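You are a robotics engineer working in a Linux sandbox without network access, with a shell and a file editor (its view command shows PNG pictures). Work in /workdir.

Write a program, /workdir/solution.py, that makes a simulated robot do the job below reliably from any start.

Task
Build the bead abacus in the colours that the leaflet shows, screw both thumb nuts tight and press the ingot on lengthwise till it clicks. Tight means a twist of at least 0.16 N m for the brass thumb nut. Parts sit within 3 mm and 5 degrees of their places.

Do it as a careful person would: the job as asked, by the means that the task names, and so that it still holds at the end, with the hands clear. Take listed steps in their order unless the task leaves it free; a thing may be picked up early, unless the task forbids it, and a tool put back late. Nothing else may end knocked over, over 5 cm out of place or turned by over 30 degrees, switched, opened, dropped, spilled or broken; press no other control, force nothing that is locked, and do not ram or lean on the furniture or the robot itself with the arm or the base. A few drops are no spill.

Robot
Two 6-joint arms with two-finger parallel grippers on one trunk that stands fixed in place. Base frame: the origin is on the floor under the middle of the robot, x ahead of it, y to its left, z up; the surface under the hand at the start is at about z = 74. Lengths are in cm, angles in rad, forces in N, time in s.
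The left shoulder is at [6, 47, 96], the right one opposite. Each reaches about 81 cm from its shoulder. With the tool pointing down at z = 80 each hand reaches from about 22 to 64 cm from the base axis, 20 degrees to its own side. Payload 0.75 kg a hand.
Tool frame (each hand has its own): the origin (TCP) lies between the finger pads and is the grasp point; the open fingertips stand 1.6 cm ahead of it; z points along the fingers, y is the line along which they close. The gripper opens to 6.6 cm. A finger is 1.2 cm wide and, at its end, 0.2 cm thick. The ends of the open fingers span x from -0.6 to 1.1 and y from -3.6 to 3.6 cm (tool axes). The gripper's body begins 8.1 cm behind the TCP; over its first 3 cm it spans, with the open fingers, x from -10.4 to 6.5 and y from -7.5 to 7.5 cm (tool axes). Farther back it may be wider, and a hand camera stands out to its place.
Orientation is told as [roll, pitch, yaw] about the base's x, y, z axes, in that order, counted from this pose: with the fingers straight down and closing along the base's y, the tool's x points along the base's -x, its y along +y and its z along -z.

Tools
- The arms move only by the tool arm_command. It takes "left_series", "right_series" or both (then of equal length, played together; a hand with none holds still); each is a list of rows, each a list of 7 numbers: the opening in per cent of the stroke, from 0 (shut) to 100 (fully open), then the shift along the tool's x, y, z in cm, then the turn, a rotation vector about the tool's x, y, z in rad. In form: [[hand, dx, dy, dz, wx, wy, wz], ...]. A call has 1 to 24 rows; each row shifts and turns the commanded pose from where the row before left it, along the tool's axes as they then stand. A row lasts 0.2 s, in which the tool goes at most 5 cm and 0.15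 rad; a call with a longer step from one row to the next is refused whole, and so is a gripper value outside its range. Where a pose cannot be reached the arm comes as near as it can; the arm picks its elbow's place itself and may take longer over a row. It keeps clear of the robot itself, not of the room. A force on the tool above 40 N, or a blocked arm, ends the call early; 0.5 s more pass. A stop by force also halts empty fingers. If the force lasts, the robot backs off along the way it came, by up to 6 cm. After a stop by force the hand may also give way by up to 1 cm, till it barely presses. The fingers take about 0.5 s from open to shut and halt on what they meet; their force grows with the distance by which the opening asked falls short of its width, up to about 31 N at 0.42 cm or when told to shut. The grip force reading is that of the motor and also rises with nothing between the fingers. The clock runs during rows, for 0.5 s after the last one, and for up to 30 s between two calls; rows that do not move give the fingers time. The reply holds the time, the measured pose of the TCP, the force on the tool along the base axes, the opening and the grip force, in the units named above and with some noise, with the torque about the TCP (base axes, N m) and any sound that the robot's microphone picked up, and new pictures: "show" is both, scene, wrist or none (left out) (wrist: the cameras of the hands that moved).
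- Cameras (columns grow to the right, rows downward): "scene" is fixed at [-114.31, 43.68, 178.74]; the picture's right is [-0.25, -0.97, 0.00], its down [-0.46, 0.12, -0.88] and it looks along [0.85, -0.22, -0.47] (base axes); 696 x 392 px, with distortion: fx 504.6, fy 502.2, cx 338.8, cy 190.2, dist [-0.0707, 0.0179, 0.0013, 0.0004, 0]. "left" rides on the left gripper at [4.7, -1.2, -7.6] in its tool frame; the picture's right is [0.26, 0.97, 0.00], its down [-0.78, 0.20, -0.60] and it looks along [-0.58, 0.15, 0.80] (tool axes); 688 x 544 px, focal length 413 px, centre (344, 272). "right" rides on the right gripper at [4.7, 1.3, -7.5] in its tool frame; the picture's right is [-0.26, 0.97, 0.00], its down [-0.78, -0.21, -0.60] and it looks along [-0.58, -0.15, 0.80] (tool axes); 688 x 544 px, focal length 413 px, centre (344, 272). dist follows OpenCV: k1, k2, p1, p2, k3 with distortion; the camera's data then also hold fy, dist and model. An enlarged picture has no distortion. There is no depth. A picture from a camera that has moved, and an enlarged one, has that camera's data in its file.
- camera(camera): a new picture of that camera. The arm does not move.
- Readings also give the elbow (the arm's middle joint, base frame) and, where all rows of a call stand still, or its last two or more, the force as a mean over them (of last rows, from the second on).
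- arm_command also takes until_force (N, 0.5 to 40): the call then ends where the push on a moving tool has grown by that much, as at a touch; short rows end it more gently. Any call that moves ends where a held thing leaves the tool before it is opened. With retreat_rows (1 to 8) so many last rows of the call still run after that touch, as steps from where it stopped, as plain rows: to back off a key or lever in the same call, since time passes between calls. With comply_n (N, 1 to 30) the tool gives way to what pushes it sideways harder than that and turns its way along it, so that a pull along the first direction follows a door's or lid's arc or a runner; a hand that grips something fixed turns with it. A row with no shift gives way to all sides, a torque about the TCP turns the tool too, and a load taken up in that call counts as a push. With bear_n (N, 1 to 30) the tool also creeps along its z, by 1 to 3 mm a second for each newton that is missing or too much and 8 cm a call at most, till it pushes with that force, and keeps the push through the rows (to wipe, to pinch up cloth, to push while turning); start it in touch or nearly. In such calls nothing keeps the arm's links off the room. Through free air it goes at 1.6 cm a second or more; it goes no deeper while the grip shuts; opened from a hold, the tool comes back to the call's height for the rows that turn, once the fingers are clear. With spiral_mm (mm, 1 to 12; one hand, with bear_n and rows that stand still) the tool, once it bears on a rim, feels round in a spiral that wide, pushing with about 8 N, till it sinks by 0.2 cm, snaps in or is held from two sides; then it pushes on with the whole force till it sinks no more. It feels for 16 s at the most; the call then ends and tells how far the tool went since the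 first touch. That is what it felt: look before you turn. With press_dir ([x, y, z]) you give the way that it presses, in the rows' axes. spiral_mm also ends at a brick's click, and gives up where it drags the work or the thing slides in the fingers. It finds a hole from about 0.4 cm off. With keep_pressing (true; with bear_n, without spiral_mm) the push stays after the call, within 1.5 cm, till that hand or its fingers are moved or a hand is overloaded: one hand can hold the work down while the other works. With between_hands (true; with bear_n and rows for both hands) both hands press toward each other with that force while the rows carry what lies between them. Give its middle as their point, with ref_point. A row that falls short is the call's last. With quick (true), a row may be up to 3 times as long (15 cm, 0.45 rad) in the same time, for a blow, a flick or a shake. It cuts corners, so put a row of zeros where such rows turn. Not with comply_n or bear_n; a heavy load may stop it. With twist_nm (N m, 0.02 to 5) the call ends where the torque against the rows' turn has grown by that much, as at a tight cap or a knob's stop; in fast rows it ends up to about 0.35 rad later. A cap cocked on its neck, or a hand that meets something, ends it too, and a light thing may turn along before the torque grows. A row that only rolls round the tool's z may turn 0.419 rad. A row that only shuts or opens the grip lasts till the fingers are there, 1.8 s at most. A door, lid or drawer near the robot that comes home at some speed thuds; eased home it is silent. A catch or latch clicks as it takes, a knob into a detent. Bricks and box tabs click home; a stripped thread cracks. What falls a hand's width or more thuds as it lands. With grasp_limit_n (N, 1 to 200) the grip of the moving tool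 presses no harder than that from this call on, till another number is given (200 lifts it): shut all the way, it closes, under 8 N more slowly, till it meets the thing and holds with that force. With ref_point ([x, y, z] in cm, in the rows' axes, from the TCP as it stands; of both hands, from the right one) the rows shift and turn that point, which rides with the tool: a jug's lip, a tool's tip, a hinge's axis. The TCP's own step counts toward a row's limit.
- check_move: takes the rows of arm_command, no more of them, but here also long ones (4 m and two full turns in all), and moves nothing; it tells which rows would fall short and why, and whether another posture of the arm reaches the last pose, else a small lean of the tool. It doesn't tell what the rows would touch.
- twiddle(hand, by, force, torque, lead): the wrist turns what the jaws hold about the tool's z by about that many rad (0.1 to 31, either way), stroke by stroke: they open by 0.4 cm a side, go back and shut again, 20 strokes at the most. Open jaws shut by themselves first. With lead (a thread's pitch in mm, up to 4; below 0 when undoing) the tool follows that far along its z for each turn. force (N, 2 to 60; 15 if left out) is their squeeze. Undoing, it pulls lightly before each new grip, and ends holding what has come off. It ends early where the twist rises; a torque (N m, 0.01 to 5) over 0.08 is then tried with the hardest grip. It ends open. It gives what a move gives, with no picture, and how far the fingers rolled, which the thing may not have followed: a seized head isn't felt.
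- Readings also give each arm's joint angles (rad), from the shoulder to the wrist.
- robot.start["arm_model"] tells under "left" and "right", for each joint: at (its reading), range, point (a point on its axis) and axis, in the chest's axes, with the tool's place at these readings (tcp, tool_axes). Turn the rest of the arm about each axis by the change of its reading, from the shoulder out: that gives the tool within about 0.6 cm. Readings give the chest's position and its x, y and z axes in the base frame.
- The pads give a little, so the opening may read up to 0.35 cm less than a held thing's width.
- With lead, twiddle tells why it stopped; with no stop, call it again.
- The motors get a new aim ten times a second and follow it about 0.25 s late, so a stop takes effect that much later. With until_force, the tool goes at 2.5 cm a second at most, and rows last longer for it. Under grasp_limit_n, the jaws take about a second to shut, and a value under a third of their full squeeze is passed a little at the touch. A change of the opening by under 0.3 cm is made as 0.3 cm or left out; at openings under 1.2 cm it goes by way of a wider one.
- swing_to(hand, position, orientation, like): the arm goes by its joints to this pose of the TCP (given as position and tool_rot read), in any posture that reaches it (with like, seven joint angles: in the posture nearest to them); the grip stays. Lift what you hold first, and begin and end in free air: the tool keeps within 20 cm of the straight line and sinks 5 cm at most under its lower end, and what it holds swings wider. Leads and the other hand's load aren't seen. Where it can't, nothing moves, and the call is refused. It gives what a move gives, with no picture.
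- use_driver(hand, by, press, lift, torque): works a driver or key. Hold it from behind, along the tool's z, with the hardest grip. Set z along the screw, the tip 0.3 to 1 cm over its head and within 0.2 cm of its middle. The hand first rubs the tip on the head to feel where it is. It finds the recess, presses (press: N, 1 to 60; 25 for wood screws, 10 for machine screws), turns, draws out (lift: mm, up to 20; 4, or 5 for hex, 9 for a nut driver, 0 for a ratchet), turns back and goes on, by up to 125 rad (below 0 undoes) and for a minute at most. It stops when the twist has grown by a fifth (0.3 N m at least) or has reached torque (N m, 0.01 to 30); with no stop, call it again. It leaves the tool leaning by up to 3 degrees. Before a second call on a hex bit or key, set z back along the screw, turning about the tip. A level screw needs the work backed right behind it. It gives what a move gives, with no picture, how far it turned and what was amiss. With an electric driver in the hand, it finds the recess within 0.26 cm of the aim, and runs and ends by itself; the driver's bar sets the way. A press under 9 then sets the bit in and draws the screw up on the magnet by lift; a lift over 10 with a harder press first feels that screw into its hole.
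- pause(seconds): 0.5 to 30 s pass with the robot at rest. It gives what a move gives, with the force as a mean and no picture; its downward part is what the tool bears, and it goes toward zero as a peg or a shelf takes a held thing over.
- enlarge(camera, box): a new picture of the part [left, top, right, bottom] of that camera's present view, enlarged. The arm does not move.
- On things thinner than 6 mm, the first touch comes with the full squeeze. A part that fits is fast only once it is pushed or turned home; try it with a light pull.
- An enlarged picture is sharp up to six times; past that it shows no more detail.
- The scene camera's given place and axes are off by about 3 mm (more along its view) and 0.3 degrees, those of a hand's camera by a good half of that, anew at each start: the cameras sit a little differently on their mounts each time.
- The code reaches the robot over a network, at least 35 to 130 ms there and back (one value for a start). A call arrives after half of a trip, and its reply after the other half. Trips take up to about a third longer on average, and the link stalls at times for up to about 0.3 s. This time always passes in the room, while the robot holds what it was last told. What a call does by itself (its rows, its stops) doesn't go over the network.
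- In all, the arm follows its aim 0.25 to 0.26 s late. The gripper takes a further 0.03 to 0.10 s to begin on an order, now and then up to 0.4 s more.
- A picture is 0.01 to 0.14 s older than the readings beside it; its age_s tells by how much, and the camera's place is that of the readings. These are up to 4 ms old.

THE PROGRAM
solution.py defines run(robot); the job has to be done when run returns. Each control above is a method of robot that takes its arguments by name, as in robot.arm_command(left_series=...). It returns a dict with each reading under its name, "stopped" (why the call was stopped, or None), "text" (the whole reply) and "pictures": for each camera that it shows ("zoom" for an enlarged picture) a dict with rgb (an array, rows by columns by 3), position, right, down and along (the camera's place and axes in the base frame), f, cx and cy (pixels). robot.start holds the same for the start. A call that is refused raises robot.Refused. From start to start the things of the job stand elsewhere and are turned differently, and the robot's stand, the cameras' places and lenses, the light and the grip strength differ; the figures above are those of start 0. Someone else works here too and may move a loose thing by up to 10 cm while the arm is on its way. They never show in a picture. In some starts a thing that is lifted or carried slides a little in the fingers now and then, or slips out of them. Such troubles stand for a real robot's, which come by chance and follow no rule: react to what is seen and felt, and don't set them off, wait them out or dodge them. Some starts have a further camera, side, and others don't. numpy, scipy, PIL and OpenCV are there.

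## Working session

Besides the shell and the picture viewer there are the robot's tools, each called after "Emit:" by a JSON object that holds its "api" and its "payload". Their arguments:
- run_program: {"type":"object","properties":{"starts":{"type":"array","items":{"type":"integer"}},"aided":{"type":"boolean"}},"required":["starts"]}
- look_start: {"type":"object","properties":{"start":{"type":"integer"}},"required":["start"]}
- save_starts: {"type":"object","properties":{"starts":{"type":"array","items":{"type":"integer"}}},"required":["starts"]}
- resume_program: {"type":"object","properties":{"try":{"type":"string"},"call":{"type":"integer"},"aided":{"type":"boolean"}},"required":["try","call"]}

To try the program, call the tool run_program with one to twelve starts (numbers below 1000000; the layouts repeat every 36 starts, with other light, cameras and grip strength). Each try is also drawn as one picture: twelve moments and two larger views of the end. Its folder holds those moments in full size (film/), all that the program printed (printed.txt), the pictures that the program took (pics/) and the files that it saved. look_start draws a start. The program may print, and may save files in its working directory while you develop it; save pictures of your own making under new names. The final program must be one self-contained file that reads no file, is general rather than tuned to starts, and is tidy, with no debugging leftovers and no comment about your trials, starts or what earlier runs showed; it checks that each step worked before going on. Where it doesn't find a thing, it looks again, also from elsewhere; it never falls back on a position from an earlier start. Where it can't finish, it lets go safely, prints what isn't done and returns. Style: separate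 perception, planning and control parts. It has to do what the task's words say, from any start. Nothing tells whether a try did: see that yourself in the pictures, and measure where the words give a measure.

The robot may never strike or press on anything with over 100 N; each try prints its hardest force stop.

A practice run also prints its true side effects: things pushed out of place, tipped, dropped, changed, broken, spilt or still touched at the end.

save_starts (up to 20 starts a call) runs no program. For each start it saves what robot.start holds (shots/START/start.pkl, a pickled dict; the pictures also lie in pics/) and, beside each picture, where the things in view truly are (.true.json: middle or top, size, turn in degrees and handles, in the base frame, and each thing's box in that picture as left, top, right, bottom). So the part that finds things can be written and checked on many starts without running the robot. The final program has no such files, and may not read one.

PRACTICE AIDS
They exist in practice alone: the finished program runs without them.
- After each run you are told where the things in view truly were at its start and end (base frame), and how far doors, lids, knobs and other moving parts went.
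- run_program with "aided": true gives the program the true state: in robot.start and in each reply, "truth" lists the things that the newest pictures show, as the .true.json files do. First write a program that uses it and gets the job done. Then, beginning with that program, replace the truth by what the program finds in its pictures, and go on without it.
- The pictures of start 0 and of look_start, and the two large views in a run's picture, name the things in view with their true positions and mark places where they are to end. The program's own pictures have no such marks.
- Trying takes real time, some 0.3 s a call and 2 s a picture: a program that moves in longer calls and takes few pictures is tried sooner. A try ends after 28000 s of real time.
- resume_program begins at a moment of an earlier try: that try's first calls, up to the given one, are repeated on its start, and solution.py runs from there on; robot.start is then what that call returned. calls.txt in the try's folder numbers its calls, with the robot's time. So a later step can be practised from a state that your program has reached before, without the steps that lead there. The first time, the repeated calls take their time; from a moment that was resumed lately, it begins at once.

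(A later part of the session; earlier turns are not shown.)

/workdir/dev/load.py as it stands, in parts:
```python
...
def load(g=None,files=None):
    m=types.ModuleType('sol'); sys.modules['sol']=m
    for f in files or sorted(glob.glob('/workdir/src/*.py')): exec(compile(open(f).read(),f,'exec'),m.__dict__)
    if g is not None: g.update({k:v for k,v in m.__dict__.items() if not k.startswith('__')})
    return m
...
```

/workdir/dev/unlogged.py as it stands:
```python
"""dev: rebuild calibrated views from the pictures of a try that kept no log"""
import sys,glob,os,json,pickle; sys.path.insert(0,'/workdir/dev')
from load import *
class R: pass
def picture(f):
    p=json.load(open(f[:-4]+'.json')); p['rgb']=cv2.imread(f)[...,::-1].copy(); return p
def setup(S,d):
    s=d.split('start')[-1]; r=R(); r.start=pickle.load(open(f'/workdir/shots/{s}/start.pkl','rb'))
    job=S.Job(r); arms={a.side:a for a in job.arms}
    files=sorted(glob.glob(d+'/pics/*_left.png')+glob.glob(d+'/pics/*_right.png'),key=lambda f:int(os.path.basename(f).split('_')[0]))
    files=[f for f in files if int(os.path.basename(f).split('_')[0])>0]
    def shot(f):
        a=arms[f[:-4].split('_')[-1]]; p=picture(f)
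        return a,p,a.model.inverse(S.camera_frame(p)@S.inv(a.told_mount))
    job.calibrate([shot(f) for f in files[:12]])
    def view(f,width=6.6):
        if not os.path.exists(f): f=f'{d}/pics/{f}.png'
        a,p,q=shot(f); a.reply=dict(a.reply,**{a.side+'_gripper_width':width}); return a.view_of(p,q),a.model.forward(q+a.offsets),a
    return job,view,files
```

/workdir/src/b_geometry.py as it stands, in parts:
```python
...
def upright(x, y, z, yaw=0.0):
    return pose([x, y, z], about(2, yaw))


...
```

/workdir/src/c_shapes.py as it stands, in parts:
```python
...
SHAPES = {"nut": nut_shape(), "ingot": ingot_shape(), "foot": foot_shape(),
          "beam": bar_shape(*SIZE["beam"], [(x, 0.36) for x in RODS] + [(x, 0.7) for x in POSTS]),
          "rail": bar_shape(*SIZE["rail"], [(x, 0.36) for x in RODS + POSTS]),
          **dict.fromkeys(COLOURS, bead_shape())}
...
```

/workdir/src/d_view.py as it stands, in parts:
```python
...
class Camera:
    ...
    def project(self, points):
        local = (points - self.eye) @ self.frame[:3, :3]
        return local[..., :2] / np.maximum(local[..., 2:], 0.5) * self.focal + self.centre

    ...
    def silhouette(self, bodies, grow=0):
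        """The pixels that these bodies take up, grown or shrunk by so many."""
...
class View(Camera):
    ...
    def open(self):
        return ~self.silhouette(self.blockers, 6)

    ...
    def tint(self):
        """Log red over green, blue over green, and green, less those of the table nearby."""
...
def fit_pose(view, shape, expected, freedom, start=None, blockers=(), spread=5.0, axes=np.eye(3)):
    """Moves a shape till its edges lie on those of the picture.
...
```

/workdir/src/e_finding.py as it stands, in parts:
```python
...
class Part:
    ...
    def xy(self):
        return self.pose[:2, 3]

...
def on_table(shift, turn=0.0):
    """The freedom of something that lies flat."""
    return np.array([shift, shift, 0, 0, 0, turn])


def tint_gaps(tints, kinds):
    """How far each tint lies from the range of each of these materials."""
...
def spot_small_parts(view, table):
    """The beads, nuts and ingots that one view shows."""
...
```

```bash
cd /workdir && cat src/f_scene.py src/e_finding.py
```

```text
# ---------------------------------------------------------------- perception: the leaflet

# Where on the sheet the bead steps show the middle one of their three new beads.
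BEAD_STEPS = np.array([[-5.05, 21.6], [5.05, 22.05], [15.2, 22.55], [-15.15, 14.1], [5.05, 15.4]])
NEXT_ROD = np.array([1.27, -0.18])


def on_sheet(leaflet, places):
    return apply(leaflet @ SHEET, np.insert(places, 2, 0.0, axis=-1))


def find_leaflet(views, table):
    """The stand of the sheet for which the views show paper inside its edge and none outside."""
    places = grid(np.arange(-24, 24.1, 2), np.arange(-3, 34, 2))
    gap = outline_gap(places, upright(0, SHEET_SIZE[1] / 2, 0), SHEET_SIZE)
    places, wanted = places[gap > -3.5], -np.sign(gap[gap > -3.5])
    papers = []
    for view in views:
        red, blue, light = np.moveaxis(view.tint, -1, 0)
        paper = (np.abs(red - 0.25) < 0.2) & (np.abs(blue) < 0.15) & (light > -0.15)
        papers.append(np.pad((np.float32(paper) - 0.35) * view.open, 1))
    stands = grid(np.arange(44, 84, 3), np.arange(-39, 40, 3), rad(np.arange(-130, -49, 10)))
    for step in (1.0, 0.35, 0.0):
        frames = pose(np.insert(stands[:, :2], 2, table, axis=1), about(2, stands[:, 2]))
        points = on_sheet(frames, places)
        score = sum(view.sample(paper, view.project(points) + 1) @ wanted
                    for view, paper in zip(views, papers))
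        stands = stands[score.argmax()] + step * grid(*[np.arange(-3, 4)] * 3) * [1, 1, rad(3)]
    return frames[score.argmax()] if score.max() > 40 else None


def locate_leaflet(view, leaflet):
    """The leaflet's exact pose, by an outline that parts paper from the rest, as printed lines don't."""
    best, best_score = None, 0.8
    for shift in np.arange(-12, 12.1, 1.2):
        fit = fit_pose(view, SHEET_SHAPE, leaflet @ upright(shift, 0, 0),
                       np.array([0.5, 0.5, 0.2, 0.01, 0.01, 0.02]), spread=8)
        if fit.support > 0.6 and fit.count > 90:
            points, normals = visible_edges(view, SHEET_SHAPE, fit.pose)
            across = view.project(points)[:, None] + normals[:, None] * [[-3.5], [3.5]]
            steps = np.diff(np.log(view.sample(view.rgb, across) + 4), axis=1)[:, 0]
            if (score := fit.support * np.mean(norm(steps, axis=1) > 0.15)) > best_score:
                best, best_score = fit.pose, score
    return best


def read_leaflet(sights):
    """The colours of the five rows of beads from the bottom up, with None for an unread row.

    Each sight is a view with the leaflet's pose in it.
    The rows are the same from either side, so both outer beads vote on one colour.
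    """
    patch = grid(np.linspace(-0.25, 0.25, 5), np.linspace(-0.12, 0.2, 4))
    votes = np.zeros((len(BEAD_STEPS), 2, len(COLOURS)))
    for view, leaflet in sights:
        for (row, step), rod in product(enumerate(BEAD_STEPS), (-1, 0, 1)):
            centres = np.array([step + rod * NEXT_ROD, step + [-3.9, 0]])
            pixels = view.project(on_sheet(leaflet, centres[:, None] + patch))
            if view.inside(pixels).all() and view.sample(np.uint8(view.open), pixels).all():
                bead, paper = np.log(view.sample(view.rgb, pixels) + 4).mean(1)
                red, green, blue = bead - paper
                lead = {"red": red - green - 0.1, "green": 2 * (green - red), "white": 0.17,
                        "yellow": green - blue - 0.05}
                votes[row, abs(rod), COLOURS.index(max(lead, key=lead.get))] += 1
    clear = (votes.max(-1) > votes.sum(-1) / 2).all(-1)
    return [(COLOURS[outer], COLOURS[middle], COLOURS[outer]) if read else None
            for (middle, outer), read in zip(votes.argmax(-1), clear)]


# ---------------------------------------------------------------- perception: the whole table


def pooled_fit(views, shape, expected, blockers=()):
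    """The pose of a thing on the table by the view that shows it best, and its support in all views."""
    fits = [fit_pose(view, shape, expected, on_table(0.5, 0.04), blockers=blockers) for view in views]
    best, counts = max(fits, key=lambda fit: fit.support**3 * fit.count), [fit.count for fit in fits]
    return best, np.dot([fit.support for fit in fits], counts) / (sum(counts) + 20)


def find_foot(views, table):
    for x, y, yaw in Plan(views, table + 2.2).search(FOOT_SIZE, rad(np.arange(0, 180, 4)), 1.2):
        fit, _ = pooled_fit(views, SHAPES["foot"], upright(x, y, table, yaw))
        if fit.support > 0.5:
            return Part("foot", fit.pose)
    return None


def find_bars(views, table, tall, kinds):
    """Those of these bars that lie flat on the table or stand on edge there."""
    bars = {}
    for x, y, yaw in Plan(views, table + 1.2, tall).search((20, 2.8), rad(np.arange(0, 180, 3)), 1.1):
        guess = upright(x, y, table, yaw)
        kind = material(views, (SHAPES["beam"], guess))
        if kind in kinds and kind not in bars:
            (flat, for_flat), (edgewise, for_edgewise) = (pooled_fit(views, SHAPES[name], guess, tall)
                                                          for name in (kind, EDGEWISE + kind))
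            if for_edgewise > max(for_flat, 0.75):
                bars[kind] = Part(EDGEWISE + kind, edgewise.pose)
            elif for_flat > 0.53:
                bars[kind] = Part(kind, flat.pose)
    return list(bars.values())


def find_small_parts(views, table, plan, bars):
    """Merges what the views show singly, and drops what another view shows to be bare table."""
    sightings = [part for view in views for part in spot_small_parts(view, table)]
    parts = []
    while sightings:
        group = max(([other for other in sightings if norm(other.xy - part.xy) < 1.0]
                     for part in sightings), key=len)
        sightings = [part for part in sightings if part not in group]
        kind = Counter(part.kind for part in group).most_common(1)[0][0]
        group = [part for part in group if part.kind == kind]
        xy = np.median([part.xy for part in group], 0)
        yaw = np.angle(sum(np.exp(2j * yaw_of(part.pose)) for part in group)) / 2
        apart = all(other.gap(xy) > 0.7 for other in parts + bars)
        if apart and plan.covered[Plan.cell(xy + circle(0.6, 0)[:, :2])].mean() > 0.7:
            parts.append(Part(kind, upright(*xy, table, yaw)))
    return parts


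class Scene:
    """What lies where on the table, from a round of views."""

    def __init__(self, views, table, leaflet, foot, earlier=None):
        self.table, self.leaflet, self.foot = table, leaflet, foot
        self.mounted = earlier.mounted if earlier else []   # parts on the foot, posed in its frame
        self.misses = earlier.misses if earlier else []     # tool poses that led to a setback
        if earlier and abs(wrap(yaw_of(foot.pose) - yaw_of(earlier.foot.pose))) > np.pi / 2:
            foot.pose = foot.pose @ upright(0, 0, 0, np.pi)
        tall = [(self.shape_of(foot), foot.pose), (Shape([LEAFLET]), leaflet)]
        plan = Plan(views, table + 0.9, tall)
        bars = find_bars(views, table, tall, set(BARS) - {slot.kind for slot in self.mounted})
        self.parts = bars + find_small_parts(views, table, plan, bars)
        self._map_the_rest(plan)

    def place_foot(self, seen):
        """Notes the foot as standing on the table, with its pins' tips where a view had them."""
        self.foot.pose = upright(*apply(seen, UP * RAIL_TOP)[:2], self.table, yaw_of(seen))

    def shape_of(self, part, but=()):
        """A part's shape; the foot's takes in what is mounted on it."""
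        if part is not self.foot:
            return SHAPES[part.kind]
        return Shape(SHAPES["foot"].solids + [Solid(apply(slot.pose, solid.corners))
                                              for slot in self.mounted if slot not in but
                                              for solid in SHAPES[slot.kind].solids])

    def _map_the_rest(self, plan):
        """Distance maps: to the table's edge, and to small and large things that aren't ours."""
        def opened(cells, width):
            disc = cv2.getStructuringElement(cv2.MORPH_ELLIPSE, (int(width / Plan.CELL) | 1,) * 2)
            return cv2.morphologyEx(np.uint8(cells), cv2.MORPH_OPEN, disc) > 0

        pieces, _ = ndimage.label(opened(plan.bare, 2.0))
        top = pieces == np.bincount(pieces.ravel())[1:].argmax() + 1
        top = cv2.fillConvexPoly(np.uint8(top), cv2.convexHull(cv2.findNonZero(np.uint8(top))), 1) > 0
        strange = plan.covered & top
        for part in [self.foot, *self.parts]:
            strange &= part.gap(Plan.XY) > 1.0
        self.to_edge = Plan.distance_to(~top)
        self.to_clutter = {3.0: Plan.distance_to(opened(strange, 1.2)),     # by likely height
                           14.0: Plan.distance_to(opened(strange, 4.0))}
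# ---------------------------------------------------------------- perception: finding parts

TINTS = {"red": ((2.0, 0.17, -1.6), (1.2, 0.04, -0.9)),         # from matt to glaring
         "green": ((-0.38, -0.16, 0.44), (-0.16, -0.07, 0.33)),
         "white": ((0.35, -0.03, 0.62), (0.16, 0.05, 0.25)),
         "yellow": ((0.5, -2.0, 0.38), (0.24, -0.55, 0.28)),
         "nut": ((0.52, -1.25, -0.65), (0.37, -0.8, -0.6)),
         "ingot": ((0.66, -2.0, -0.1), (0.63, -1.1, -0.17)),
         "beam": ((0.52, -0.38, 0.38), (0.2, -0.19, 0.35)),
         "rail": ((0.85, -0.22, -0.55), (0.31, 0.0, 0.15)),
         "table": ((-0.1, 0.03, -1.2), (0.0, 0.0, 0.1))}


@dataclass(eq=False)
class Part:
    kind: str
    pose: np.ndarray

    @property
    def xy(self):
        return self.pose[:2, 3]

    @property
    def middle(self):
        return apply(self.pose, UP * SIZE[self.kind][2] / 2)

    @property
    def outline(self):
        """Points close together on its footprint."""
        length, width, _ = SIZE[self.kind]
        local = grid(np.linspace(-length / 2, length / 2, int(length) + 1),
                     np.linspace(-width / 2, width / 2, int(width) + 1), [0.0])
        return apply(self.pose, local)[:, :2]

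    def gap(self, xy):
        return outline_gap(xy, self.pose, SIZE[self.kind], corner_of(self.kind))


def on_table(shift, turn=0.0):
    """The freedom of something that lies flat."""
    return np.array([shift, shift, 0, 0, 0, turn])


def tint_gaps(tints, kinds):
    """How far each tint lies from the range of each of these materials."""
    scale = np.array([0.07, 0.08, 0.2])
    matt, glaring = (np.array([TINTS[kind][end] for kind in kinds]) / scale for end in (0, 1))
    off, span = np.clip(tints, -2, 2)[..., None, :] / scale - matt, glaring - matt
    share = np.clip((off * span).sum(-1) / (span**2).sum(-1), 0, 1)
    return norm(off - share[..., None] * span, axis=-1)


def material(views, body, kinds=tuple(TINTS)):
    """Which material shows where the body should be; None if that can't be seen."""
    tints = np.vstack([view.tint[view.silhouette([body], -2) & view.open] for view in views])
    if len(tints) < 30:
        return None
    return kinds[tint_gaps(np.median(tints.astype(float), 0), kinds).argmin()]


class Plan:
    """Views laid over one another on one level, as if seen from straight above."""
    CELL = 0.3
    XY = np.stack(np.meshgrid(np.arange(10, 88, CELL), np.arange(-72, 72, CELL), indexing="ij"), -1)

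    def __init__(self, views, z, tall=()):
        points = np.dstack([self.XY, np.full(self.XY.shape[:2], z)])
        seen, bare = np.zeros((2, *self.XY.shape[:2]))
        for view in views:
            pixels = view.project(points)
            steep = norm(self.XY - view.eye[:2], axis=-1) < 1.4 * (view.eye[2] - z)
            unhidden = np.uint8(view.open & ~view.silhouette(tall, 3))
            shown = steep & view.inside(pixels) & (view.sample(unhidden, pixels) > 0)
            seen += shown
            bare += shown * view.sample(np.float32(view.bare), pixels)
        self.bare = bare > 0.3 * seen
        self.covered = (seen > 0) & ~self.bare

    @classmethod
    def cell(cls, xy):
        index = np.rint((np.asarray(xy) - cls.XY[0, 0]) / cls.CELL).astype(int)
        return tuple(np.moveaxis(np.clip(index, 0, np.subtract(cls.XY.shape[:2], 1)), -1, 0))

    @classmethod
    def distance_to(cls, cells):
        return cv2.distanceTransform(np.uint8(~cells), cv2.DIST_L2, 5) * cls.CELL

    def search(self, size, yaws, least, corner=0.0):
        """Places (x, y, yaw) where that outline is covered with bare table round it, best first."""
        steps = np.arange(-(reach := int((norm(size[:2]) / 2 + 1.5) / self.CELL)), reach + 1)
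        patch = np.stack(np.meshgrid(steps, steps, indexing="ij"), -1) * self.CELL
        evidence = np.float32(self.covered) - self.bare
        best, best_yaw = np.full((2, *evidence.shape), -2.0)
        for yaw in yaws:
            gap = outline_gap(patch, upright(0, 0, 0, yaw), size, corner)
            inner, band = gap < -0.3, (gap > 0.6) & (gap < 1.3)
            score = cv2.filter2D(evidence, -1, inner / inner.sum() - band / band.sum(),
                                 borderType=cv2.BORDER_CONSTANT)
            score = cv2.GaussianBlur(score, (0, 0), 0.8)
            best_yaw[score > best] = yaw
            best = np.maximum(best, score)
        places = []
        while best.max() > least and len(places) < 40:
            peak = np.unravel_index(best.argmax(), best.shape)
            places.append((*self.XY[peak], best_yaw[peak]))
            taken = upright(*self.XY[peak], 0, best_yaw[peak])
            best[outline_gap(self.XY, taken, size, corner) < 0.9] = -2
        return places


def spot_small_parts(view, table):
    """The beads, nuts and ingots that one view shows."""
    parts = []
    for x, y, _ in Plan([view], table + 0.9).search((2.4, 2.4), [0.0], 1.1, corner=1.2):
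        kind = material([view], (SHAPES["nut"], upright(x, y, table - 0.2)))
        if kind in SMALL:
            yaws = np.arange(4) * np.pi / 4 if kind == "ingot" else [0.0]
            fits = [fit_pose(view, SHAPES[kind], upright(x, y, table, yaw),
                             on_table(0.5, 0.5 * (kind == "ingot")), spread=3) for yaw in yaws]
            fit = max(fits, key=lambda fit: fit.support)
            if fit.support > 0.55:
                parts.append(Part(kind, fit.pose))
    return parts


def camera_mount(pictures, told_mount):
    """The camera's true place on the gripper, from where it sees the open fingers."""
    freedom = np.array([0.1, 0.1, 0.15, 0.003, 0.003, 0.003])
    fits = [fit_pose(View(picture, told_mount), finger_shape(FULL_OPENING), np.eye(4), freedom,
                     spread=14) for picture in pictures]
    good = np.array([fit.pose for fit in fits if fit.support > max(f.support for f in fits) - 0.05])
    turn = np.median(rotation_vector(good[:, :3, :3]), 0)
    return inv(pose(np.median(good[:, :3, 3], 0), rotation(turn))) @ told_mount


def calibrate(shots, table):
    """Joint offsets for which all the pictures agree on where the small parts lie.

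    A shot is (arm model, camera mount, joint readings, view). Returns the offsets by arm
    model, or None if the pictures have too little in common.
    """
    models = list(dict.fromkeys(shot[0] for shot in shots))
    seen = [(i, part) for i, shot in enumerate(shots) for part in spot_small_parts(shot[3], table)]
    if len(seen) < 20:
        return None
    source, kinds = np.array([i for i, _ in seen]), np.array([part.kind for _, part in seen])
    rays = np.array([apply(inv(shots[i][3].frame), part.middle) for i, part in seen])
    levels = np.array([part.middle[2] for _, part in seen])
    first, second = np.nonzero((kinds[:, None] == kinds) & (source[:, None] < source))
    noise = np.hypot(*norm(rays, axis=1)[[first, second]]) / 250
    likely = np.tile(rad([1.0, 1.0, 1.0, 2.5, 1.0, 2.5]), len(models))

    def gaps(offsets):
        by_model = dict(zip(models, offsets.reshape(-1, 6)))
        frames = np.array([model.forward(q + by_model[model]) @ mount
                           for model, mount, q, _ in shots])[source]
        ways = np.einsum("nij,nj->ni", frames[:, :3, :3], rays)
        spots = frames[:, :2, 3] + ways[:, :2] * ((levels - frames[:, 2, 3]) / ways[:, 2])[:, None]
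        return spots[first] - spots[second]

    offsets = np.zeros(len(likely))
    for scale in np.geomspace(3.0, 0.4, 16):
        miss = gaps(offsets)
        slope = np.stack([(gaps(offsets + step) - miss).ravel() / 1e-5
                          for step in 1e-5 * np.eye(len(offsets))], 1)
        match = np.exp(-0.5 * (miss**2).sum(1) / scale**2)
        weight = np.repeat(match / (noise**2 + (scale - 0.4) ** 2) / 3, 2)
        offsets -= np.linalg.solve((slope.T * weight) @ slope + np.diag(likely**-2),
                                   (slope.T * weight) @ miss.ravel() + offsets / likely**2)
    matched = np.concatenate([source[first[match > 0.3]], source[second[match > 0.3]]])
    if min(sum(shots[i][0] is model for i in matched) for model in models) < 25:
        return None
    return dict(zip(models, offsets.reshape(-1, 6)))
```

Emit:
{"api": "save_starts", "payload": {"starts": [785076]}}

```text
shots/785076: start.pkl, pics/000_scene.true.json, pics/000_right.true.json, pics/000_left.true.json
```

```bash
cd /workdir && ls runs/037_start785076/pics | sort -n | tail -150 | tr '\n' ' '; echo; python3 - <<'E'
import json
t=json.load(open('shots/785076/pics/000_scene.true.json'))
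t=t if isinstance(t,list) else t.get('things',t)
for x in t:
    if 'bead' not in x.get('name',''): print({k:x[k] for k in x if k!='box'})
E
```

```text
876_left.json 876_left.png 883_left.json 883_left.png 885_left.json 885_left.png 891_left.json 891_left.png 893_left.json 893_left.png 904_left.json 904_left.png 906_left.json 906_left.png 908_left.json 908_left.png 911_left.json 911_left.png 914_left.json 914_left.png 923_left.json 923_left.png 925_left.json 925_left.png 927_left.json 927_left.png 930_left.json 930_left.png 932_left.json 932_left.png 934_left.json 934_left.png 937_right.json 937_right.png 939_right.json 939_right.png 941_right.json 941_right.png 944_right.json 944_right.png 946_right.json 946_right.png 948_right.json 948_right.png 951_left.json 951_left.png 954_left.json 954_left.png 957_left.json 957_left.png 965_left.json 965_left.png 967_left.json 967_left.png 969_left.json 969_left.png 972_left.json 972_left.png 974_left.json 974_left.png 976_left.json 976_left.png 979_right.json 979_right.png 981_right.json 981_right.png 983_right.json 983_right.png 986_right.json 986_right.png 988_right.json 988_right.png 990_right.json 990_right.png 993_left.json 993_left.png 995_left.json 995_left.png 998_left.json 998_left.png 1007_left.json 1007_left.png 1009_left.json 1009_left.png 1011_left.json 1011_left.png 1014_left.json 1014_left.png 1016_left.json 1016_left.png 1018_left.json 1018_left.png 1021_right.json 1021_right.png 1023_right.json 1023_right.png 1025_right.json 1025_right.png 1028_right.json 1028_right.png 1030_right.json 1030_right.png 1032_right.json 1032_right.png 1035_left.json 1035_left.png 1038_left.json 1038_left.png 1041_left.json 1041_left.png 1048_left.json 1048_left.png 1050_left.json 1050_left.png 1053_left.json 1053_left.png 1056_left.json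 1056_left.png 1058_left.json 1058_left.png 1060_left.json 1060_left.png 1063_right.json 1063_right.png 1065_right.json 1065_right.png 1067_right.json 1067_right.png 1070_right.json 1070_right.png 1072_right.json 1072_right.png 1074_right.json 1074_right.png 1077_right.json 1077_right.png 1082_right.json 1082_right.png 1090_right.json 1090_right.png 1095_right.json 1095_right.png 1099_right.json 1099_right.png 1102_right.json 1102_right.png 1110_right.json 1110_right.png 1119_right.json 1119_right.png 
{'name': 'abacus foot', 'centre': [41.0, 2.0, 82.7], 'size': [20.5, 7.5, 17.4], 'yaw': -90.0, 'tilt': 0, 'foot_top_z': [74.0, 91.4]}
{'name': 'abacus beam', 'centre': [54.6, 30.3, 74.6], 'size': [19.6, 2.7, 1.2], 'yaw': 60.0, 'tilt': 0, 'foot_top_z': [74.0, 75.2]}
```

```bash
cd /workdir && cat > tmp/k1.py <<'E'
import sys; sys.path.insert(0,'/workdir/dev')
from unlogged import *
S=load()
d='runs/037_start785076'
job,view,files=setup(S,d)
num=lambda f:int(os.path.basename(f).split('_')[0])
for first in (1,923,965,1007,1048):
    fs=[f for f in files if num(f)>=first][:12]
    print('--',first)
    for f in fs:
        v=view(f)[0]
        for p in S.spot_small_parts(v,74.0):
            if first>1 or p.kind in('ingot','nut','yellow'):
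                m=v.silhouette([(S.SHAPES['nut'],S.upright(*p.xy,73.8))],-2)&v.open
                t=np.median(v.tint[m].astype(float),0)
                fi=max(S.fit_pose(v,S.SHAPES['ingot'],S.upright(*p.xy,74,y),S.on_table(.5,.5),spread=3).support for y in np.arange(4)*np.pi/4)
                fb=S.fit_pose(v,S.SHAPES['yellow'],S.upright(*p.xy,74),S.on_table(.5,0),spread=3).support
                fn=S.fit_pose(v,S.SHAPES['nut'],S.upright(*p.xy,74),S.on_table(.5,0),spread=3).support
                if first>1 or S.norm(p.xy-[55,-3])<8: print(num(f),p.kind,p.xy.round(1),t.round(2),S.tint_gaps(t,('yellow','nut','ingot')).round(1),'fit y/n/i %.2f %.2f %.2f'%(fb,fn,fi))
E
python3 tmp/k1.py
```

```text
-- 1
5 ingot [58.2 -2.1] [ 0.61 -1.41 -0.44] [4.9 2.6 1.5] fit y/n/i 0.56 0.67 0.83
10 ingot [58.2 -2.1] [ 0.61 -2.02 -0.23] [3.4 9.7 1. ] fit y/n/i 0.61 0.76 0.88
16 nut [58.4 -1.7] [ 0.6  -1.16 -0.59] [5.8 1.6 2.1] fit y/n/i 0.66 0.69 0.84
19 nut [58.4 -1.7] [ 0.49 -0.97 -0.87] [6.4 1.5 4.3] fit y/n/i 0.48 0.58 0.86
19 nut [50.9 -4.2] [ 0.52 -0.95 -0.73] [6.  1.4 3.8] fit y/n/i 0.59 0.56 0.63
23 ingot [58.3 -2.1] [ 0.61 -1.66 -0.43] [4.6 5.4 1.6] fit y/n/i 0.52 0.53 0.83
28 ingot [58.3 -2.2] [ 0.6  -2.05 -0.22] [3.3 9.7 1.1] fit y/n/i 0.48 0.80 0.75
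34 nut [58.  -2.8] [ 0.48 -0.98 -1.05] [7.2 2.2 5.1] fit y/n/i 0.63 0.82 0.69
34 ingot [59.  -0.6] [ 0.58 -1.32 -0.03] [3.3 3.3 1.1] fit y/n/i 0.61 0.76 0.57
-- 923
923 ingot [58.2 -2.2] [ 0.62 -1.51 -0.45] [4.9 3.7 1.6] fit y/n/i 0.47 0.58 0.83
927 ingot [58.2 -2.1] [ 0.61 -2.05 -0.25] [3.5 9.7 1.1] fit y/n/i 0.50 0.50 0.76
932 nut [58.4 -1.7] [ 0.6  -1.31 -0.81] [6.5 1.6 3.3] fit y/n/i 0.70 0.59 0.96
937 nut [58.2 -2.7] [ 0.59 -1.22 -0.61] [5.7 1.1 2.3] fit y/n/i 0.72 0.56 0.93
946 nut [58.1 -2.8] [ 0.41 -0.64 -1.09] [7.2 3.3 8. ] fit y/n/i 0.70 0.71 0.79
948 nut [57.9 -2.7] [ 0.39 -0.87 -1.21] [7.7 3.  6.9] fit y/n/i 0.58 0.83 1.00
-- 965
969 ingot [58.2 -2.2] [ 0.57 -2.2  -0.2 ] [3.1 9.7 1.4] fit y/n/i 0.68 0.65 0.96
972 nut [58.5 -1.5] [ 0.36 -0.77 -0.98] [6.5 1.9 6.9] fit y/n/i 0.53 0.58 0.54
972 ingot [58.  -3.9] [ 0.62 -1.58 -0.1 ] [3.6 5.1 0.4] fit y/n/i 0.42 0.71 0.59
974 ingot [58.2 -2.1] [ 0.61 -1.36 -0.43] [4.9 2.2 1.5] fit y/n/i 0.79 0.67 0.92
976 nut [58.3 -1.7] [ 0.57 -1.04 -0.72] [6.2 1.7 3. ] fit y/n/i 0.59 0.62 0.77
979 ingot [58.3 -2.2] [ 0.62 -1.73 -0.3 ] [4.  6.4 1. ] fit y/n/i 0.59 0.71 0.89
983 ingot [58.2 -2.2] [ 0.59 -2.17 -0.21] [3.2 9.7 1.1] fit y/n/i 0.68 0.65 1.00
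986 nut [58.1 -2.9] [ 0.37 -0.62 -1.08] [7.  3.3 8.3] fit y/n/i 0.66 0.84 0.70
988 nut [58.1 -2.7] [ 0.49 -0.97 -1.01] [7.  2.1 5. ] fit y/n/i 0.55 0.80 0.83
990 nut [58.1 -2.8] [ 0.41 -0.89 -1.12] [7.3 2.6 6.3] fit y/n/i 0.69 0.81 0.92
-- 1007
1007 nut [58.4 -1.7] [ 0.6  -1.3  -0.53] [5.3 1.4 1.9] fit y/n/i 0.77 0.59 0.84
1009 nut [58.4 -1.6] [ 0.36 -0.81 -1.  ] [6.6 2.  6.8] fit y/n/i 0.78 0.71 0.87
1021 nut [58.2 -2.7] [ 0.55 -1.09 -0.78] [6.2 1.3 3.3] fit y/n/i 0.67 0.59 0.92
1023 nut [58.  -2.8] [ 0.37 -0.92 -1.14] [7.3 2.7 6.5] fit y/n/i 0.75 0.73 0.82
1025 ingot [58.3 -2.2] [ 0.6  -2.05 -0.25] [3.4 9.7 1.2] fit y/n/i 0.57 0.83 0.88
-- 1048
1048 ingot [58.2 -2.1] [ 0.6  -1.52 -0.42] [4.6 3.8 1.5] fit y/n/i 0.47 0.53 0.90
1053 ingot [58.2 -2.1] [ 0.6  -2.19 -0.25] [3.5 9.7 1.1] fit y/n/i 0.47 0.61 0.85
1053 white [77.4 58.4] [ 0.37 -0.03  0.37] [ 6.8 10.8 14.2] fit y/n/i 0.63 0.62 0.70
1063 ingot [58.2 -2.2] [ 0.62 -1.62 -0.44] [4.7 4.9 1.6] fit y/n/i 0.50 0.56 0.86
1065 nut [58.2 -2.9] [ 0.35 -0.79 -1.13] [7.2 2.7 7.3] fit y/n/i 0.65 0.62 0.71
1067 ingot [58.2 -2.2] [ 0.61 -2.14 -0.21] [3.3 9.7 0.9] fit y/n/i 0.50 0.72 0.92
1072 nut [58.  -2.9] [ 0.38 -0.88 -1.05] [6.9 2.2 6.3] fit y/n/i 0.67 0.71 0.68
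1074 nut [58.  -2.8] [ 0.33 -0.93 -1.2 ] [7.5 3.1 7. ] fit y/n/i 0.50 0.90 0.60
```

```bash
cd /workdir && cat > tmp/k2.py <<'E'
import sys; sys.path.insert(0,'/workdir/dev')
from unlogged import *
S=load()
d='runs/037_start785076'
job,view,files=setup(S,d)
num=lambda f:int(os.path.basename(f).split('_')[0])
tiles=[]
for n in (923,927,932,937,946,948,969,972,986,1009,1023,34):
    f=[f for f in files if num(f)==n][0]; v=view(f)[0]
    u,w=v.project(np.array([58.2,-2.2,75.]))
    im=cv2.getRectSubPix(cv2.imread(f),(70,70),(float(u),float(w)))
    im=cv2.resize(im,(280,280),interpolation=cv2.INTER_CUBIC); cv2.putText(im,str(n),(4,18),0,.6,(255,255,255),1); tiles.append(im)
cv2.imwrite('tmp/k2.png',np.vstack([np.hstack(tiles[i:i+6]) for i in (0,6)]))
E
python3 tmp/k2.py; cat src/d_view.py src/f_seen_close.py
```

```text
# ---------------------------------------------------------------- perception: pictures


def camera_frame(picture):
    left, _, right = np.linalg.svd(np.stack([picture[k] for k in ("right", "down", "along")], 1))
    return pose(picture["position"], left @ right)


class Camera:
    """The lens that took a picture, set in a given pose."""

    def __init__(self, picture, frame, blockers=()):
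        self.focal = picture["f"]
        self.centre = np.array([picture["cx"], picture["cy"]]) - 0.5
        self.size = np.array(picture["rgb"].shape[1::-1])
        self.frame = frame
        self.blockers = list(blockers)      # (shape, pose) of what stands in the way

    @property
    def eye(self):
        return self.frame[:3, 3]

    def project(self, points):
        local = (points - self.eye) @ self.frame[:3, :3]
        return local[..., :2] / np.maximum(local[..., 2:], 0.5) * self.focal + self.centre

    def inside(self, pixels, border=1):
        return ((pixels >= border) & (pixels < self.size - 1 - border)).all(-1)

    def hidden(self, points, bodies, margin=0.1):
        result = np.zeros(len(points), bool)
        for shape, T in bodies:
            back = inv(T)
            eye, local = apply(back, self.eye), apply(back, points)
            for solid in shape.solids:
                result |= solid.hides(eye, local, margin)
        return result

    def silhouette(self, bodies, grow=0):
        """The pixels that these bodies take up, grown or shrunk by so many."""
        mask = np.zeros(self.size[::-1], np.uint8)
        for shape, T in bodies:
            for solid in shape.solids:
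                corners = self.project(apply(T, solid.corners)).round().astype(np.int32)
                cv2.fillConvexPoly(mask, cv2.convexHull(corners), 1)
        change = cv2.dilate if grow > 0 else cv2.erode
        return change(mask, np.ones((2 * abs(grow) + 1,) * 2, np.uint8)) > 0


class View(Camera):
    """A picture with the pose of the camera that took it."""

    def __init__(self, picture, frame, blockers=()):
        super().__init__(picture, frame, blockers)
        self.rgb = cv2.GaussianBlur(picture["rgb"].astype(np.float32), (0, 0), 0.8)

    def sample(self, image, pixels):
        """Image values at a two-dimensional array of pixel positions."""
        return cv2.remap(image, pixels.astype(np.float32), None, cv2.INTER_LINEAR,
                         borderMode=cv2.BORDER_REPLICATE)

    @cached_property
    def open(self):
        return ~self.silhouette(self.blockers, 6)

    @cached_property
    def tint(self):
        """Log red over green, blue over green, and green, less those of the table nearby."""
        red, green, blue = np.moveaxis(np.log(self.rgb + 4), -1, 0)
        colour = np.dstack([red - green, blue - green, green])
        coarse, usable = np.ascontiguousarray(colour[4::8, 4::8]), self.open[4::8, 4::8]
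        teal = usable & (coarse[..., 0] < -0.1) & (coarse[..., 2] > 3.3)
        table = np.median(coarse[teal], 0) if teal.sum() > 30 else np.float32([-0.24, -0.05, 4.7])
        for blur, tolerance in ((8, [0.15, 0.1, 0.6]), (3, [0.1, 0.07, 0.3])):
            weight = (usable & (np.abs(coarse - table) < tolerance).all(-1)).astype(np.float32)
            table = ((cv2.GaussianBlur(coarse * weight[..., None], (0, 0), blur) + 0.02 * table)
                     / (cv2.GaussianBlur(weight, (0, 0), blur)[..., None] + 0.02))
        return (colour - cv2.resize(table, tuple(self.size))).astype(np.float16)

    @cached_property
    def bare(self):
        """The pixels that show nothing but table, in light or in shadow."""
        tint = np.maximum(self.tint, [-np.inf, -np.inf, 0]).astype(np.float32)
        return norm(tint / np.float32([0.12, 0.1, 0.27]), axis=-1) < 1.15


def trace(view, corners, spacing):
    """Evenly spaced points on a closed line, with the line's normals in the picture."""
    pixels = view.project(corners)
    step = np.roll(pixels, -1, 0) - pixels
    length = norm(step, axis=1) + 1e-9
    reach = np.append(0, np.cumsum(length))
    count = int(np.clip(reach[-1] / spacing, 12, 400))
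    along = (np.arange(count) + 0.5) * reach[-1] / count
    k = np.searchsorted(reach, along) - 1
    share = (along - reach[k]) / length[k]
    depth = np.maximum((corners - view.eye) @ view.frame[:3, 2], 0.5)
    share = share * depth[k] / (share * depth[k] + (1 - share) * np.roll(depth, -1)[k])
    points = corners[k] + share[:, None] * (np.roll(corners, -1, 0) - corners)[k]
    return points, (step[:, ::-1] * [1, -1] / length[:, None])[k]


def visible_edges(view, shape, T, blockers=(), spacing=4):
    """Points on the edges of a shape that the view should show, and their normals."""
    lines = [(apply(T, rim), None) for rim in shape.rims]
    for solid in shape.solids:
        corners = apply(T, solid.corners)
        hull = cv2.convexHull(view.project(corners).astype(np.float32), returnPoints=False)
        lines.append((corners[hull.ravel()], solid))
    traces = [trace(view, corners, spacing) for corners, _ in lines]
    points, normals = (np.vstack(column) for column in zip(*traces))
    owner = np.concatenate([[i] * len(t[0]) for i, t in enumerate(traces)])
    keep = view.inside(view.project(points), 4)
    points, normals, owner = points[keep], normals[keep], owner[keep]
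    hidden = view.hidden(points, view.blockers + list(blockers))
    back = inv(T)
    eye, local = apply(back, view.eye), apply(back, points)
    for i, (_, solid) in enumerate(lines):
        if solid is not None and len(shape.solids) > 1:
            hidden |= (owner != i) & solid.hides(eye, local)
    return points[~hidden], normals[~hidden]


def find_edges(view, pixels, normals, spread):
    """Along each normal: how far off the likeliest edge lies, and its contrast."""
    offsets = np.arange(-np.ceil(2.5 * spread) - 1.5, np.ceil(2.5 * spread) + 1.6, 0.5)
    places = pixels[:, None] + normals[:, None] * offsets[:, None]
    side = normals[:, None, ::-1] * [1, -1]
    profile = sum(view.sample(view.rgb, places + shift * side) for shift in (-1.5, 0, 1.5)) / 3
    step = profile[:, 2:] - profile[:, :-2]
    step -= 0.5 * step.mean(-1, keepdims=True)
    contrast = norm(step, axis=-1) / (profile.mean((1, 2))[:, None] + 25)
    before, peak, after = contrast[:, :-2], contrast[:, 1:-1], contrast[:, 2:]
    offsets = offsets[2:-2]
    peak = peak * ((peak >= before) & (peak >= after))
    best = (np.sqrt(peak) * np.exp(-0.25 * (offsets / spread) ** 2)).argmax(1)
    before, peak, after = (a[np.arange(len(best)), best] for a in (before, peak, after))
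    bend = np.minimum(before - 2 * peak + after, -1e-6)
    return offsets[best] + np.clip(0.25 * (before - after) / bend, -0.25, 0.25), peak


@dataclass
class Fit:
    pose: np.ndarray
    support: float = 0.0        # share of the expected edges that were found in place
    count: int = 0              # how many edge points were in view


def fit_pose(view, shape, expected, freedom, start=None, blockers=(), spread=5.0, axes=np.eye(3)):
    """Moves a shape till its edges lie on those of the picture.

    `freedom` gives the likely error of `expected`: three shifts and three turns, along `axes`.
    """
    T = expected if start is None else start
    axes = np.kron(np.eye(2), axes)
    stiffness = axes / np.maximum(freedom, 1e-4) ** 2 @ axes.T
    for spread in np.append(np.geomspace(max(spread, 1.2), 1.2, 5), [1.0, 1.0]):
        points, normals = visible_edges(view, shape, T, blockers)
        if len(points) < 10:
            return Fit(T)
        pixels = view.project(points)
        miss, contrast = find_edges(view, pixels, normals, spread)
        arm = points - T[:3, 3]
        motions = [np.broadcast_to(axis, arm.shape) for axis in np.eye(3)]
        motions += [np.cross(axis, arm) for axis in np.eye(3)]
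        slope = np.stack([((view.project(points + 1e-4 * motion) - pixels) * normals).sum(1) / 1e-4
                          for motion in motions], 1)
        drift = np.append(T[:3, 3] - expected[:3, 3],
                          rotation_vector(T[:3, :3] @ expected[:3, :3].T))
        trust = 0.3 * contrast**2 / (contrast**2 + 0.04**2)
        step = np.zeros(6)
        for _ in range(4):
            weight = trust / (1 + ((miss - slope @ step) / spread) ** 2) ** 2
            step = np.linalg.solve((slope.T * weight) @ slope + stiffness,
                                   (slope.T * weight) @ miss - stiffness @ drift)
        T = pose(T[:3, 3] + step[:3], rotation(step[3:]) @ T[:3, :3])
    found = (np.abs(miss - slope @ step) < 1.3) & (contrast > 0.03)
    return Fit(T, found.mean(), len(found))
# ---------------------------------------------------------------- perception: close up

NEARLY_UPRIGHT = np.array([0.4, 0.4, 0.15, 0.005, 0.005, 0.03])     # likely error of the foot's pose


def search_pose(view, shape, expected, freedom, shifts, spread=8, enough=0.75, **options):
    """Fits a shape from one start after another, till one fit is convincing."""
    best = Fit(expected)
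    for shift in sorted(shifts, key=norm):
        fit = fit_pose(view, shape, shifted(expected, shift), freedom, spread=spread, **options)
        best = max(best, fit, key=lambda fit: fit.support * (fit.count >= 25))
        if best.support > enough:
            break
    return best


def looks_like(view, kind, T):
    """Whether a body whose outline fits has the right colour, rather than a rival's of its shape."""
    own = ON_EDGE.get(kind, kind)
    rivals = COLOURS if own in COLOURS else (own,)
    return material([view], (SHAPES[kind], T), (*rivals, "table")) == own


def fit_loose(view, scene, part):
    """Two fits of a loose part: at the height where it lay, and at that which its size tells."""
    around = [(scene.shape_of(other), other.pose) for other in [scene.foot, *scene.parts]
              if other is not part and other.gap(part.xy) < 12]
    turn = 0.0 if part.kind in ROUND else 0.2 if part.kind == "ingot" else 0.05
    shape = SHAPES[part.kind]
    level = search_pose(view, shape, part.pose, np.array([0.5, 0.5, 0.06, 0, 0, turn]),
                        grid([-0.6, 0, 0.6], [-0.6, 0, 0.6], [0]), blockers=around)
    sight = Part(part.kind, level.pose).middle - view.eye
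    sized = search_pose(view, shape, level.pose, np.array([0.4, 0.4, 0.4, 0, 0, turn]),
                        np.outer([-0.7, -0.35, 0, 0.35, 0.7], sight / sight[2]), spread=3, enough=0.9,
                        blockers=around)
    return level, sized


def excess_height(view, scene, part):
    """How much too high a part seems to lie; None if that is unsure, as with a nut's gleaming rim."""
    sized = fit_loose(view, scene, part)[1]
    sure = part.kind != "nut" and sized.support > 0.8 and looks_like(view, part.kind, sized.pose)
    return sized.pose[2, 3] - part.pose[2, 3] if sure else None


def locate_part(view, scene, part):
    """A loose part's exact pose; None if it no longer lies where it did."""
    level, sized = fit_loose(view, scene, part)
    fits = max(level.support, sized.support - 0.1) > 0.42
    return level.pose if fits and looks_like(view, part.kind, level.pose) else None


def locate_foot(view, scene, expected, held=(), reach=2):
    """The foot's pose, as this view has it; None if it isn't within some mm times `reach`."""
    steps = 0.7 * np.arange(-reach, reach + 1)
    shifts = grid(steps, steps, [-0.45, 0, 0.45] if reach else [0])
    fit = search_pose(view, scene.shape_of(scene.foot), expected, NEARLY_UPRIGHT,
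                      shifts[norm(shifts, axis=1) <= 0.81 * reach], blockers=held)
    return fit.pose if fit.support > 0.55 and fit.count > 50 else None


def locate_held(view, tool, part):
    """The pose in the tool frame of a part between the fingers; None if it isn't there."""
    skew = 0.15 if part.kind == "ingot" else 0.02
    shifts = grid([-0.6, 0, 0.6], [0], [-0.5, 0, 0.5]) @ tool[:3, :3].T
    fit = search_pose(view, SHAPES[part.kind], tool @ part.pose,
                      np.array([0.3, 0.1, 0.2, 0.015, 0.05, skew]), shifts, axes=tool[:3, :3])
    return inv(tool) @ fit.pose if fit.support > 0.5 else None


def locate_nut(view, expected):
    """The pose of a nut on its stud, between the open fingers; None if it isn't there."""
    fit = search_pose(view, SHAPES["nut"], expected, np.array([0.4, 0.4, 0.25, 0, 0, 0]),
                      grid([-0.35, 0, 0.35], [-0.35, 0, 0.35], [0]))
    return fit.pose if fit.support > 0.5 else None


def stayed_put(before, after, shape, T, held):
    """Whether the second view shows a body's edges as the first did, and in the same places."""
    T = fit_pose(before, shape, T, NEARLY_UPRIGHT, blockers=[held], spread=8).pose
    points, normals = visible_edges(before, shape, T, [held])
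    carried = (held[0], after.frame @ inv(before.frame) @ held[1])
    both = after.inside(after.project(points), 6) & ~after.hidden(points, [*after.blockers, carried])
    across = normals[both, None] * np.arange(-4, 5)[:, None]

    def profiles(view, slack=0):
        shades = np.log(view.sample(view.rgb, view.project(points[both])[:, None] + across + slack) + 10)
        shades = (shades - shades.mean(1, keepdims=True)).reshape(len(shades), -1)
        return shades / np.hypot(norm(shades, axis=1, keepdims=True), 0.15)

    first = profiles(before)
    likeness = max((first * profiles(after, slack)).sum() for slack in grid([-1, 0, 1], [-1, 0, 1]))
    return likeness > 0.7 * (first**2).sum()


def locate_mounted(view, scene, foot, slot):
    """The pose in the foot of a slot's part, if one of the right kind is on that pin.

    Nuts and the ingot are also looked for above their seats, where they stand till fastened.
    """
    heights = (0, 0.3, 0.6) if slot.kind in FASTENED else (0,)
    turn = 0.3 * (slot.kind == "ingot")
    fit = search_pose(view, SHAPES[slot.kind], foot @ slot.pose, np.array([0.1, 0.1, 0.15, 0, 0, turn]),
                      np.outer(heights, UP), spread=5,
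                      blockers=[(scene.shape_of(scene.foot, but=[slot]), foot)])
    return inv(foot) @ fit.pose if fit.support > 0.5 and looks_like(view, slot.kind, fit.pose) else None


def is_seated(slot, seen):
    """Whether a part with this pose in the foot is within 3 mm and 5 degrees of its place."""
    off = inv(slot.pose) @ seen
    return norm(off[:3, 3]) < 0.3 and abs(yaw_of(off)) < rad(5)
```

View /workdir/tmp/k2.png

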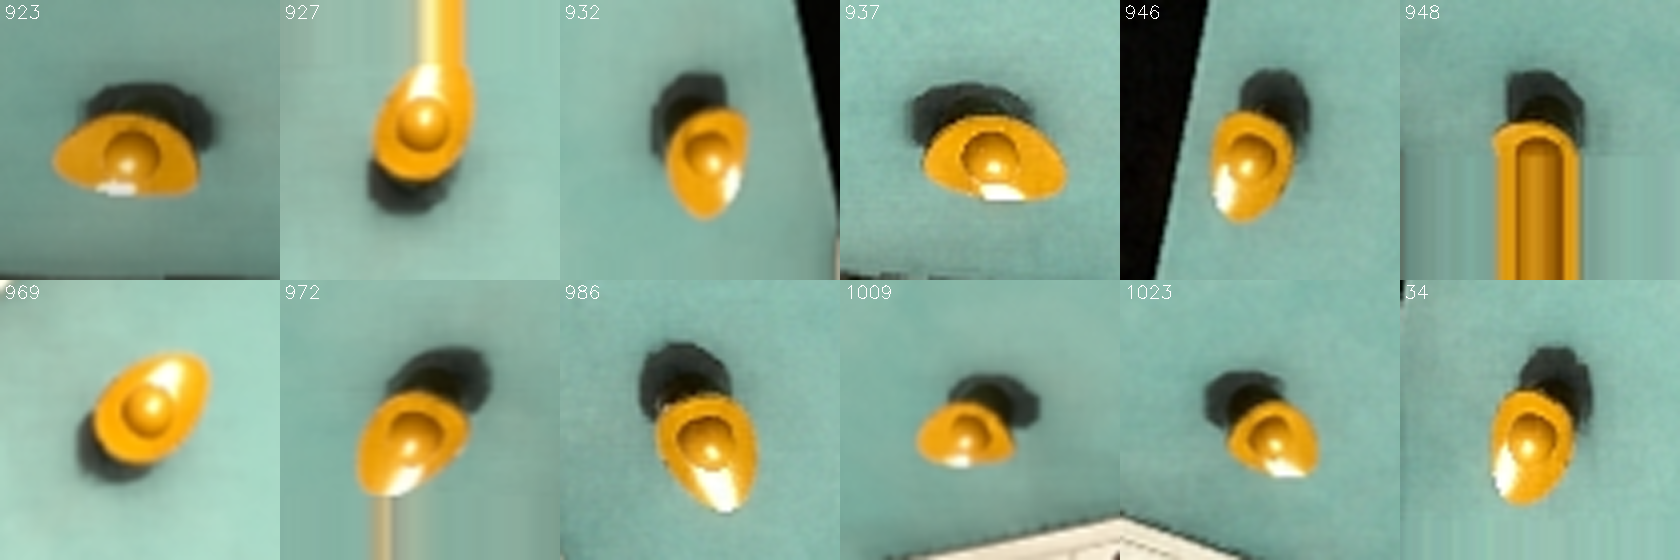

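Emit:
{"api": "save_starts", "payload": {"starts": [224551,672896,582249,183190,489731,782669,150942,178411,440745,953854,922823,649818,407329,865610,714200,876096,502598,258195,540184,102785]}}

```text
shots/224551: start.pkl, pics/000_scene.true.json, pics/000_right.true.json, pics/000_left.true.json, pics/000_side.true.json
shots/672896: start.pkl, pics/000_scene.true.json, pics/000_right.true.json, pics/000_left.true.json, pics/000_side.true.json
shots/582249: start.pkl, pics/000_scene.true.json, pics/000_right.true.json, pics/000_left.true.json, pics/000_side.true.json
shots/183190: start.pkl, pics/000_scene.true.json, pics/000_right.true.json, pics/000_left.true.json
shots/489731: start.pkl, pics/000_scene.true.json, pics/000_right.true.json, pics/000_left.true.json, pics/000_side.true.json
shots/782669: start.pkl, pics/000_scene.true.json, pics/000_right.true.json, pics/000_left.true.json, pics/000_side.true.json
shots/150942: start.pkl, pics/000_scene.true.json, pics/000_right.true.json, pics/000_left.true.json
shots/178411: start.pkl, pics/000_scene.true.json, pics/000_right.true.json, pics/000_left.true.json, pics/000_side.true.json
shots/440745: start.pkl, pics/000_scene.true.json, pics/000_right.true.json, pics/000_left.true.json
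shots/953854: start.pkl, pics/000_scene.true.json, pics/000_right.true.json, pics/000_left.true.json
shots/922823: start.pkl, pics/000_scene.true.json, pics/000_right.true.json, pics/000_left.true.json
shots/649818: start.pkl, pics/000_scene.true.json, pics/000_right.true.json, pics/000_left.true.json, pics/000_side.true.json
shots/407329: start.pkl, pics/000_scene.true.json, pics/000_right.true.json, pics/000_left.true.json, pics/000_side.true.json
shots/865610: start.pkl, pics/000_scene.true.json, pics/000_right.true.json, pics/000_left.true.json
shots/714200: start.pkl, pics/000_scene.true.json, pics/000_right.true.json, pics/000_left.true.json
shots/876096: start.pkl, pics/000_scene.true.json, pics/000_right.true.json, pics/000_left.true.json
shots/502598: start.pkl, pics/000_scene.true.json, pics/000_right.true.json, pics/000_left.true.json, pics/000_side.true.json
shots/258195: start.pkl, pics/000_scene.true.json, pics/000_right.true.json, pics/000_left.true.json, pics/000_side.true.json
shots/540184: start.pkl, pics/000_scene.true.json, pics/000_right.true.json, pics/000_left.true.json
shots/102785: start.pkl, pics/000_scene.true.json, pics/000_right.true.json, pics/000_left.true.json, pics/000_side.true.json
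```

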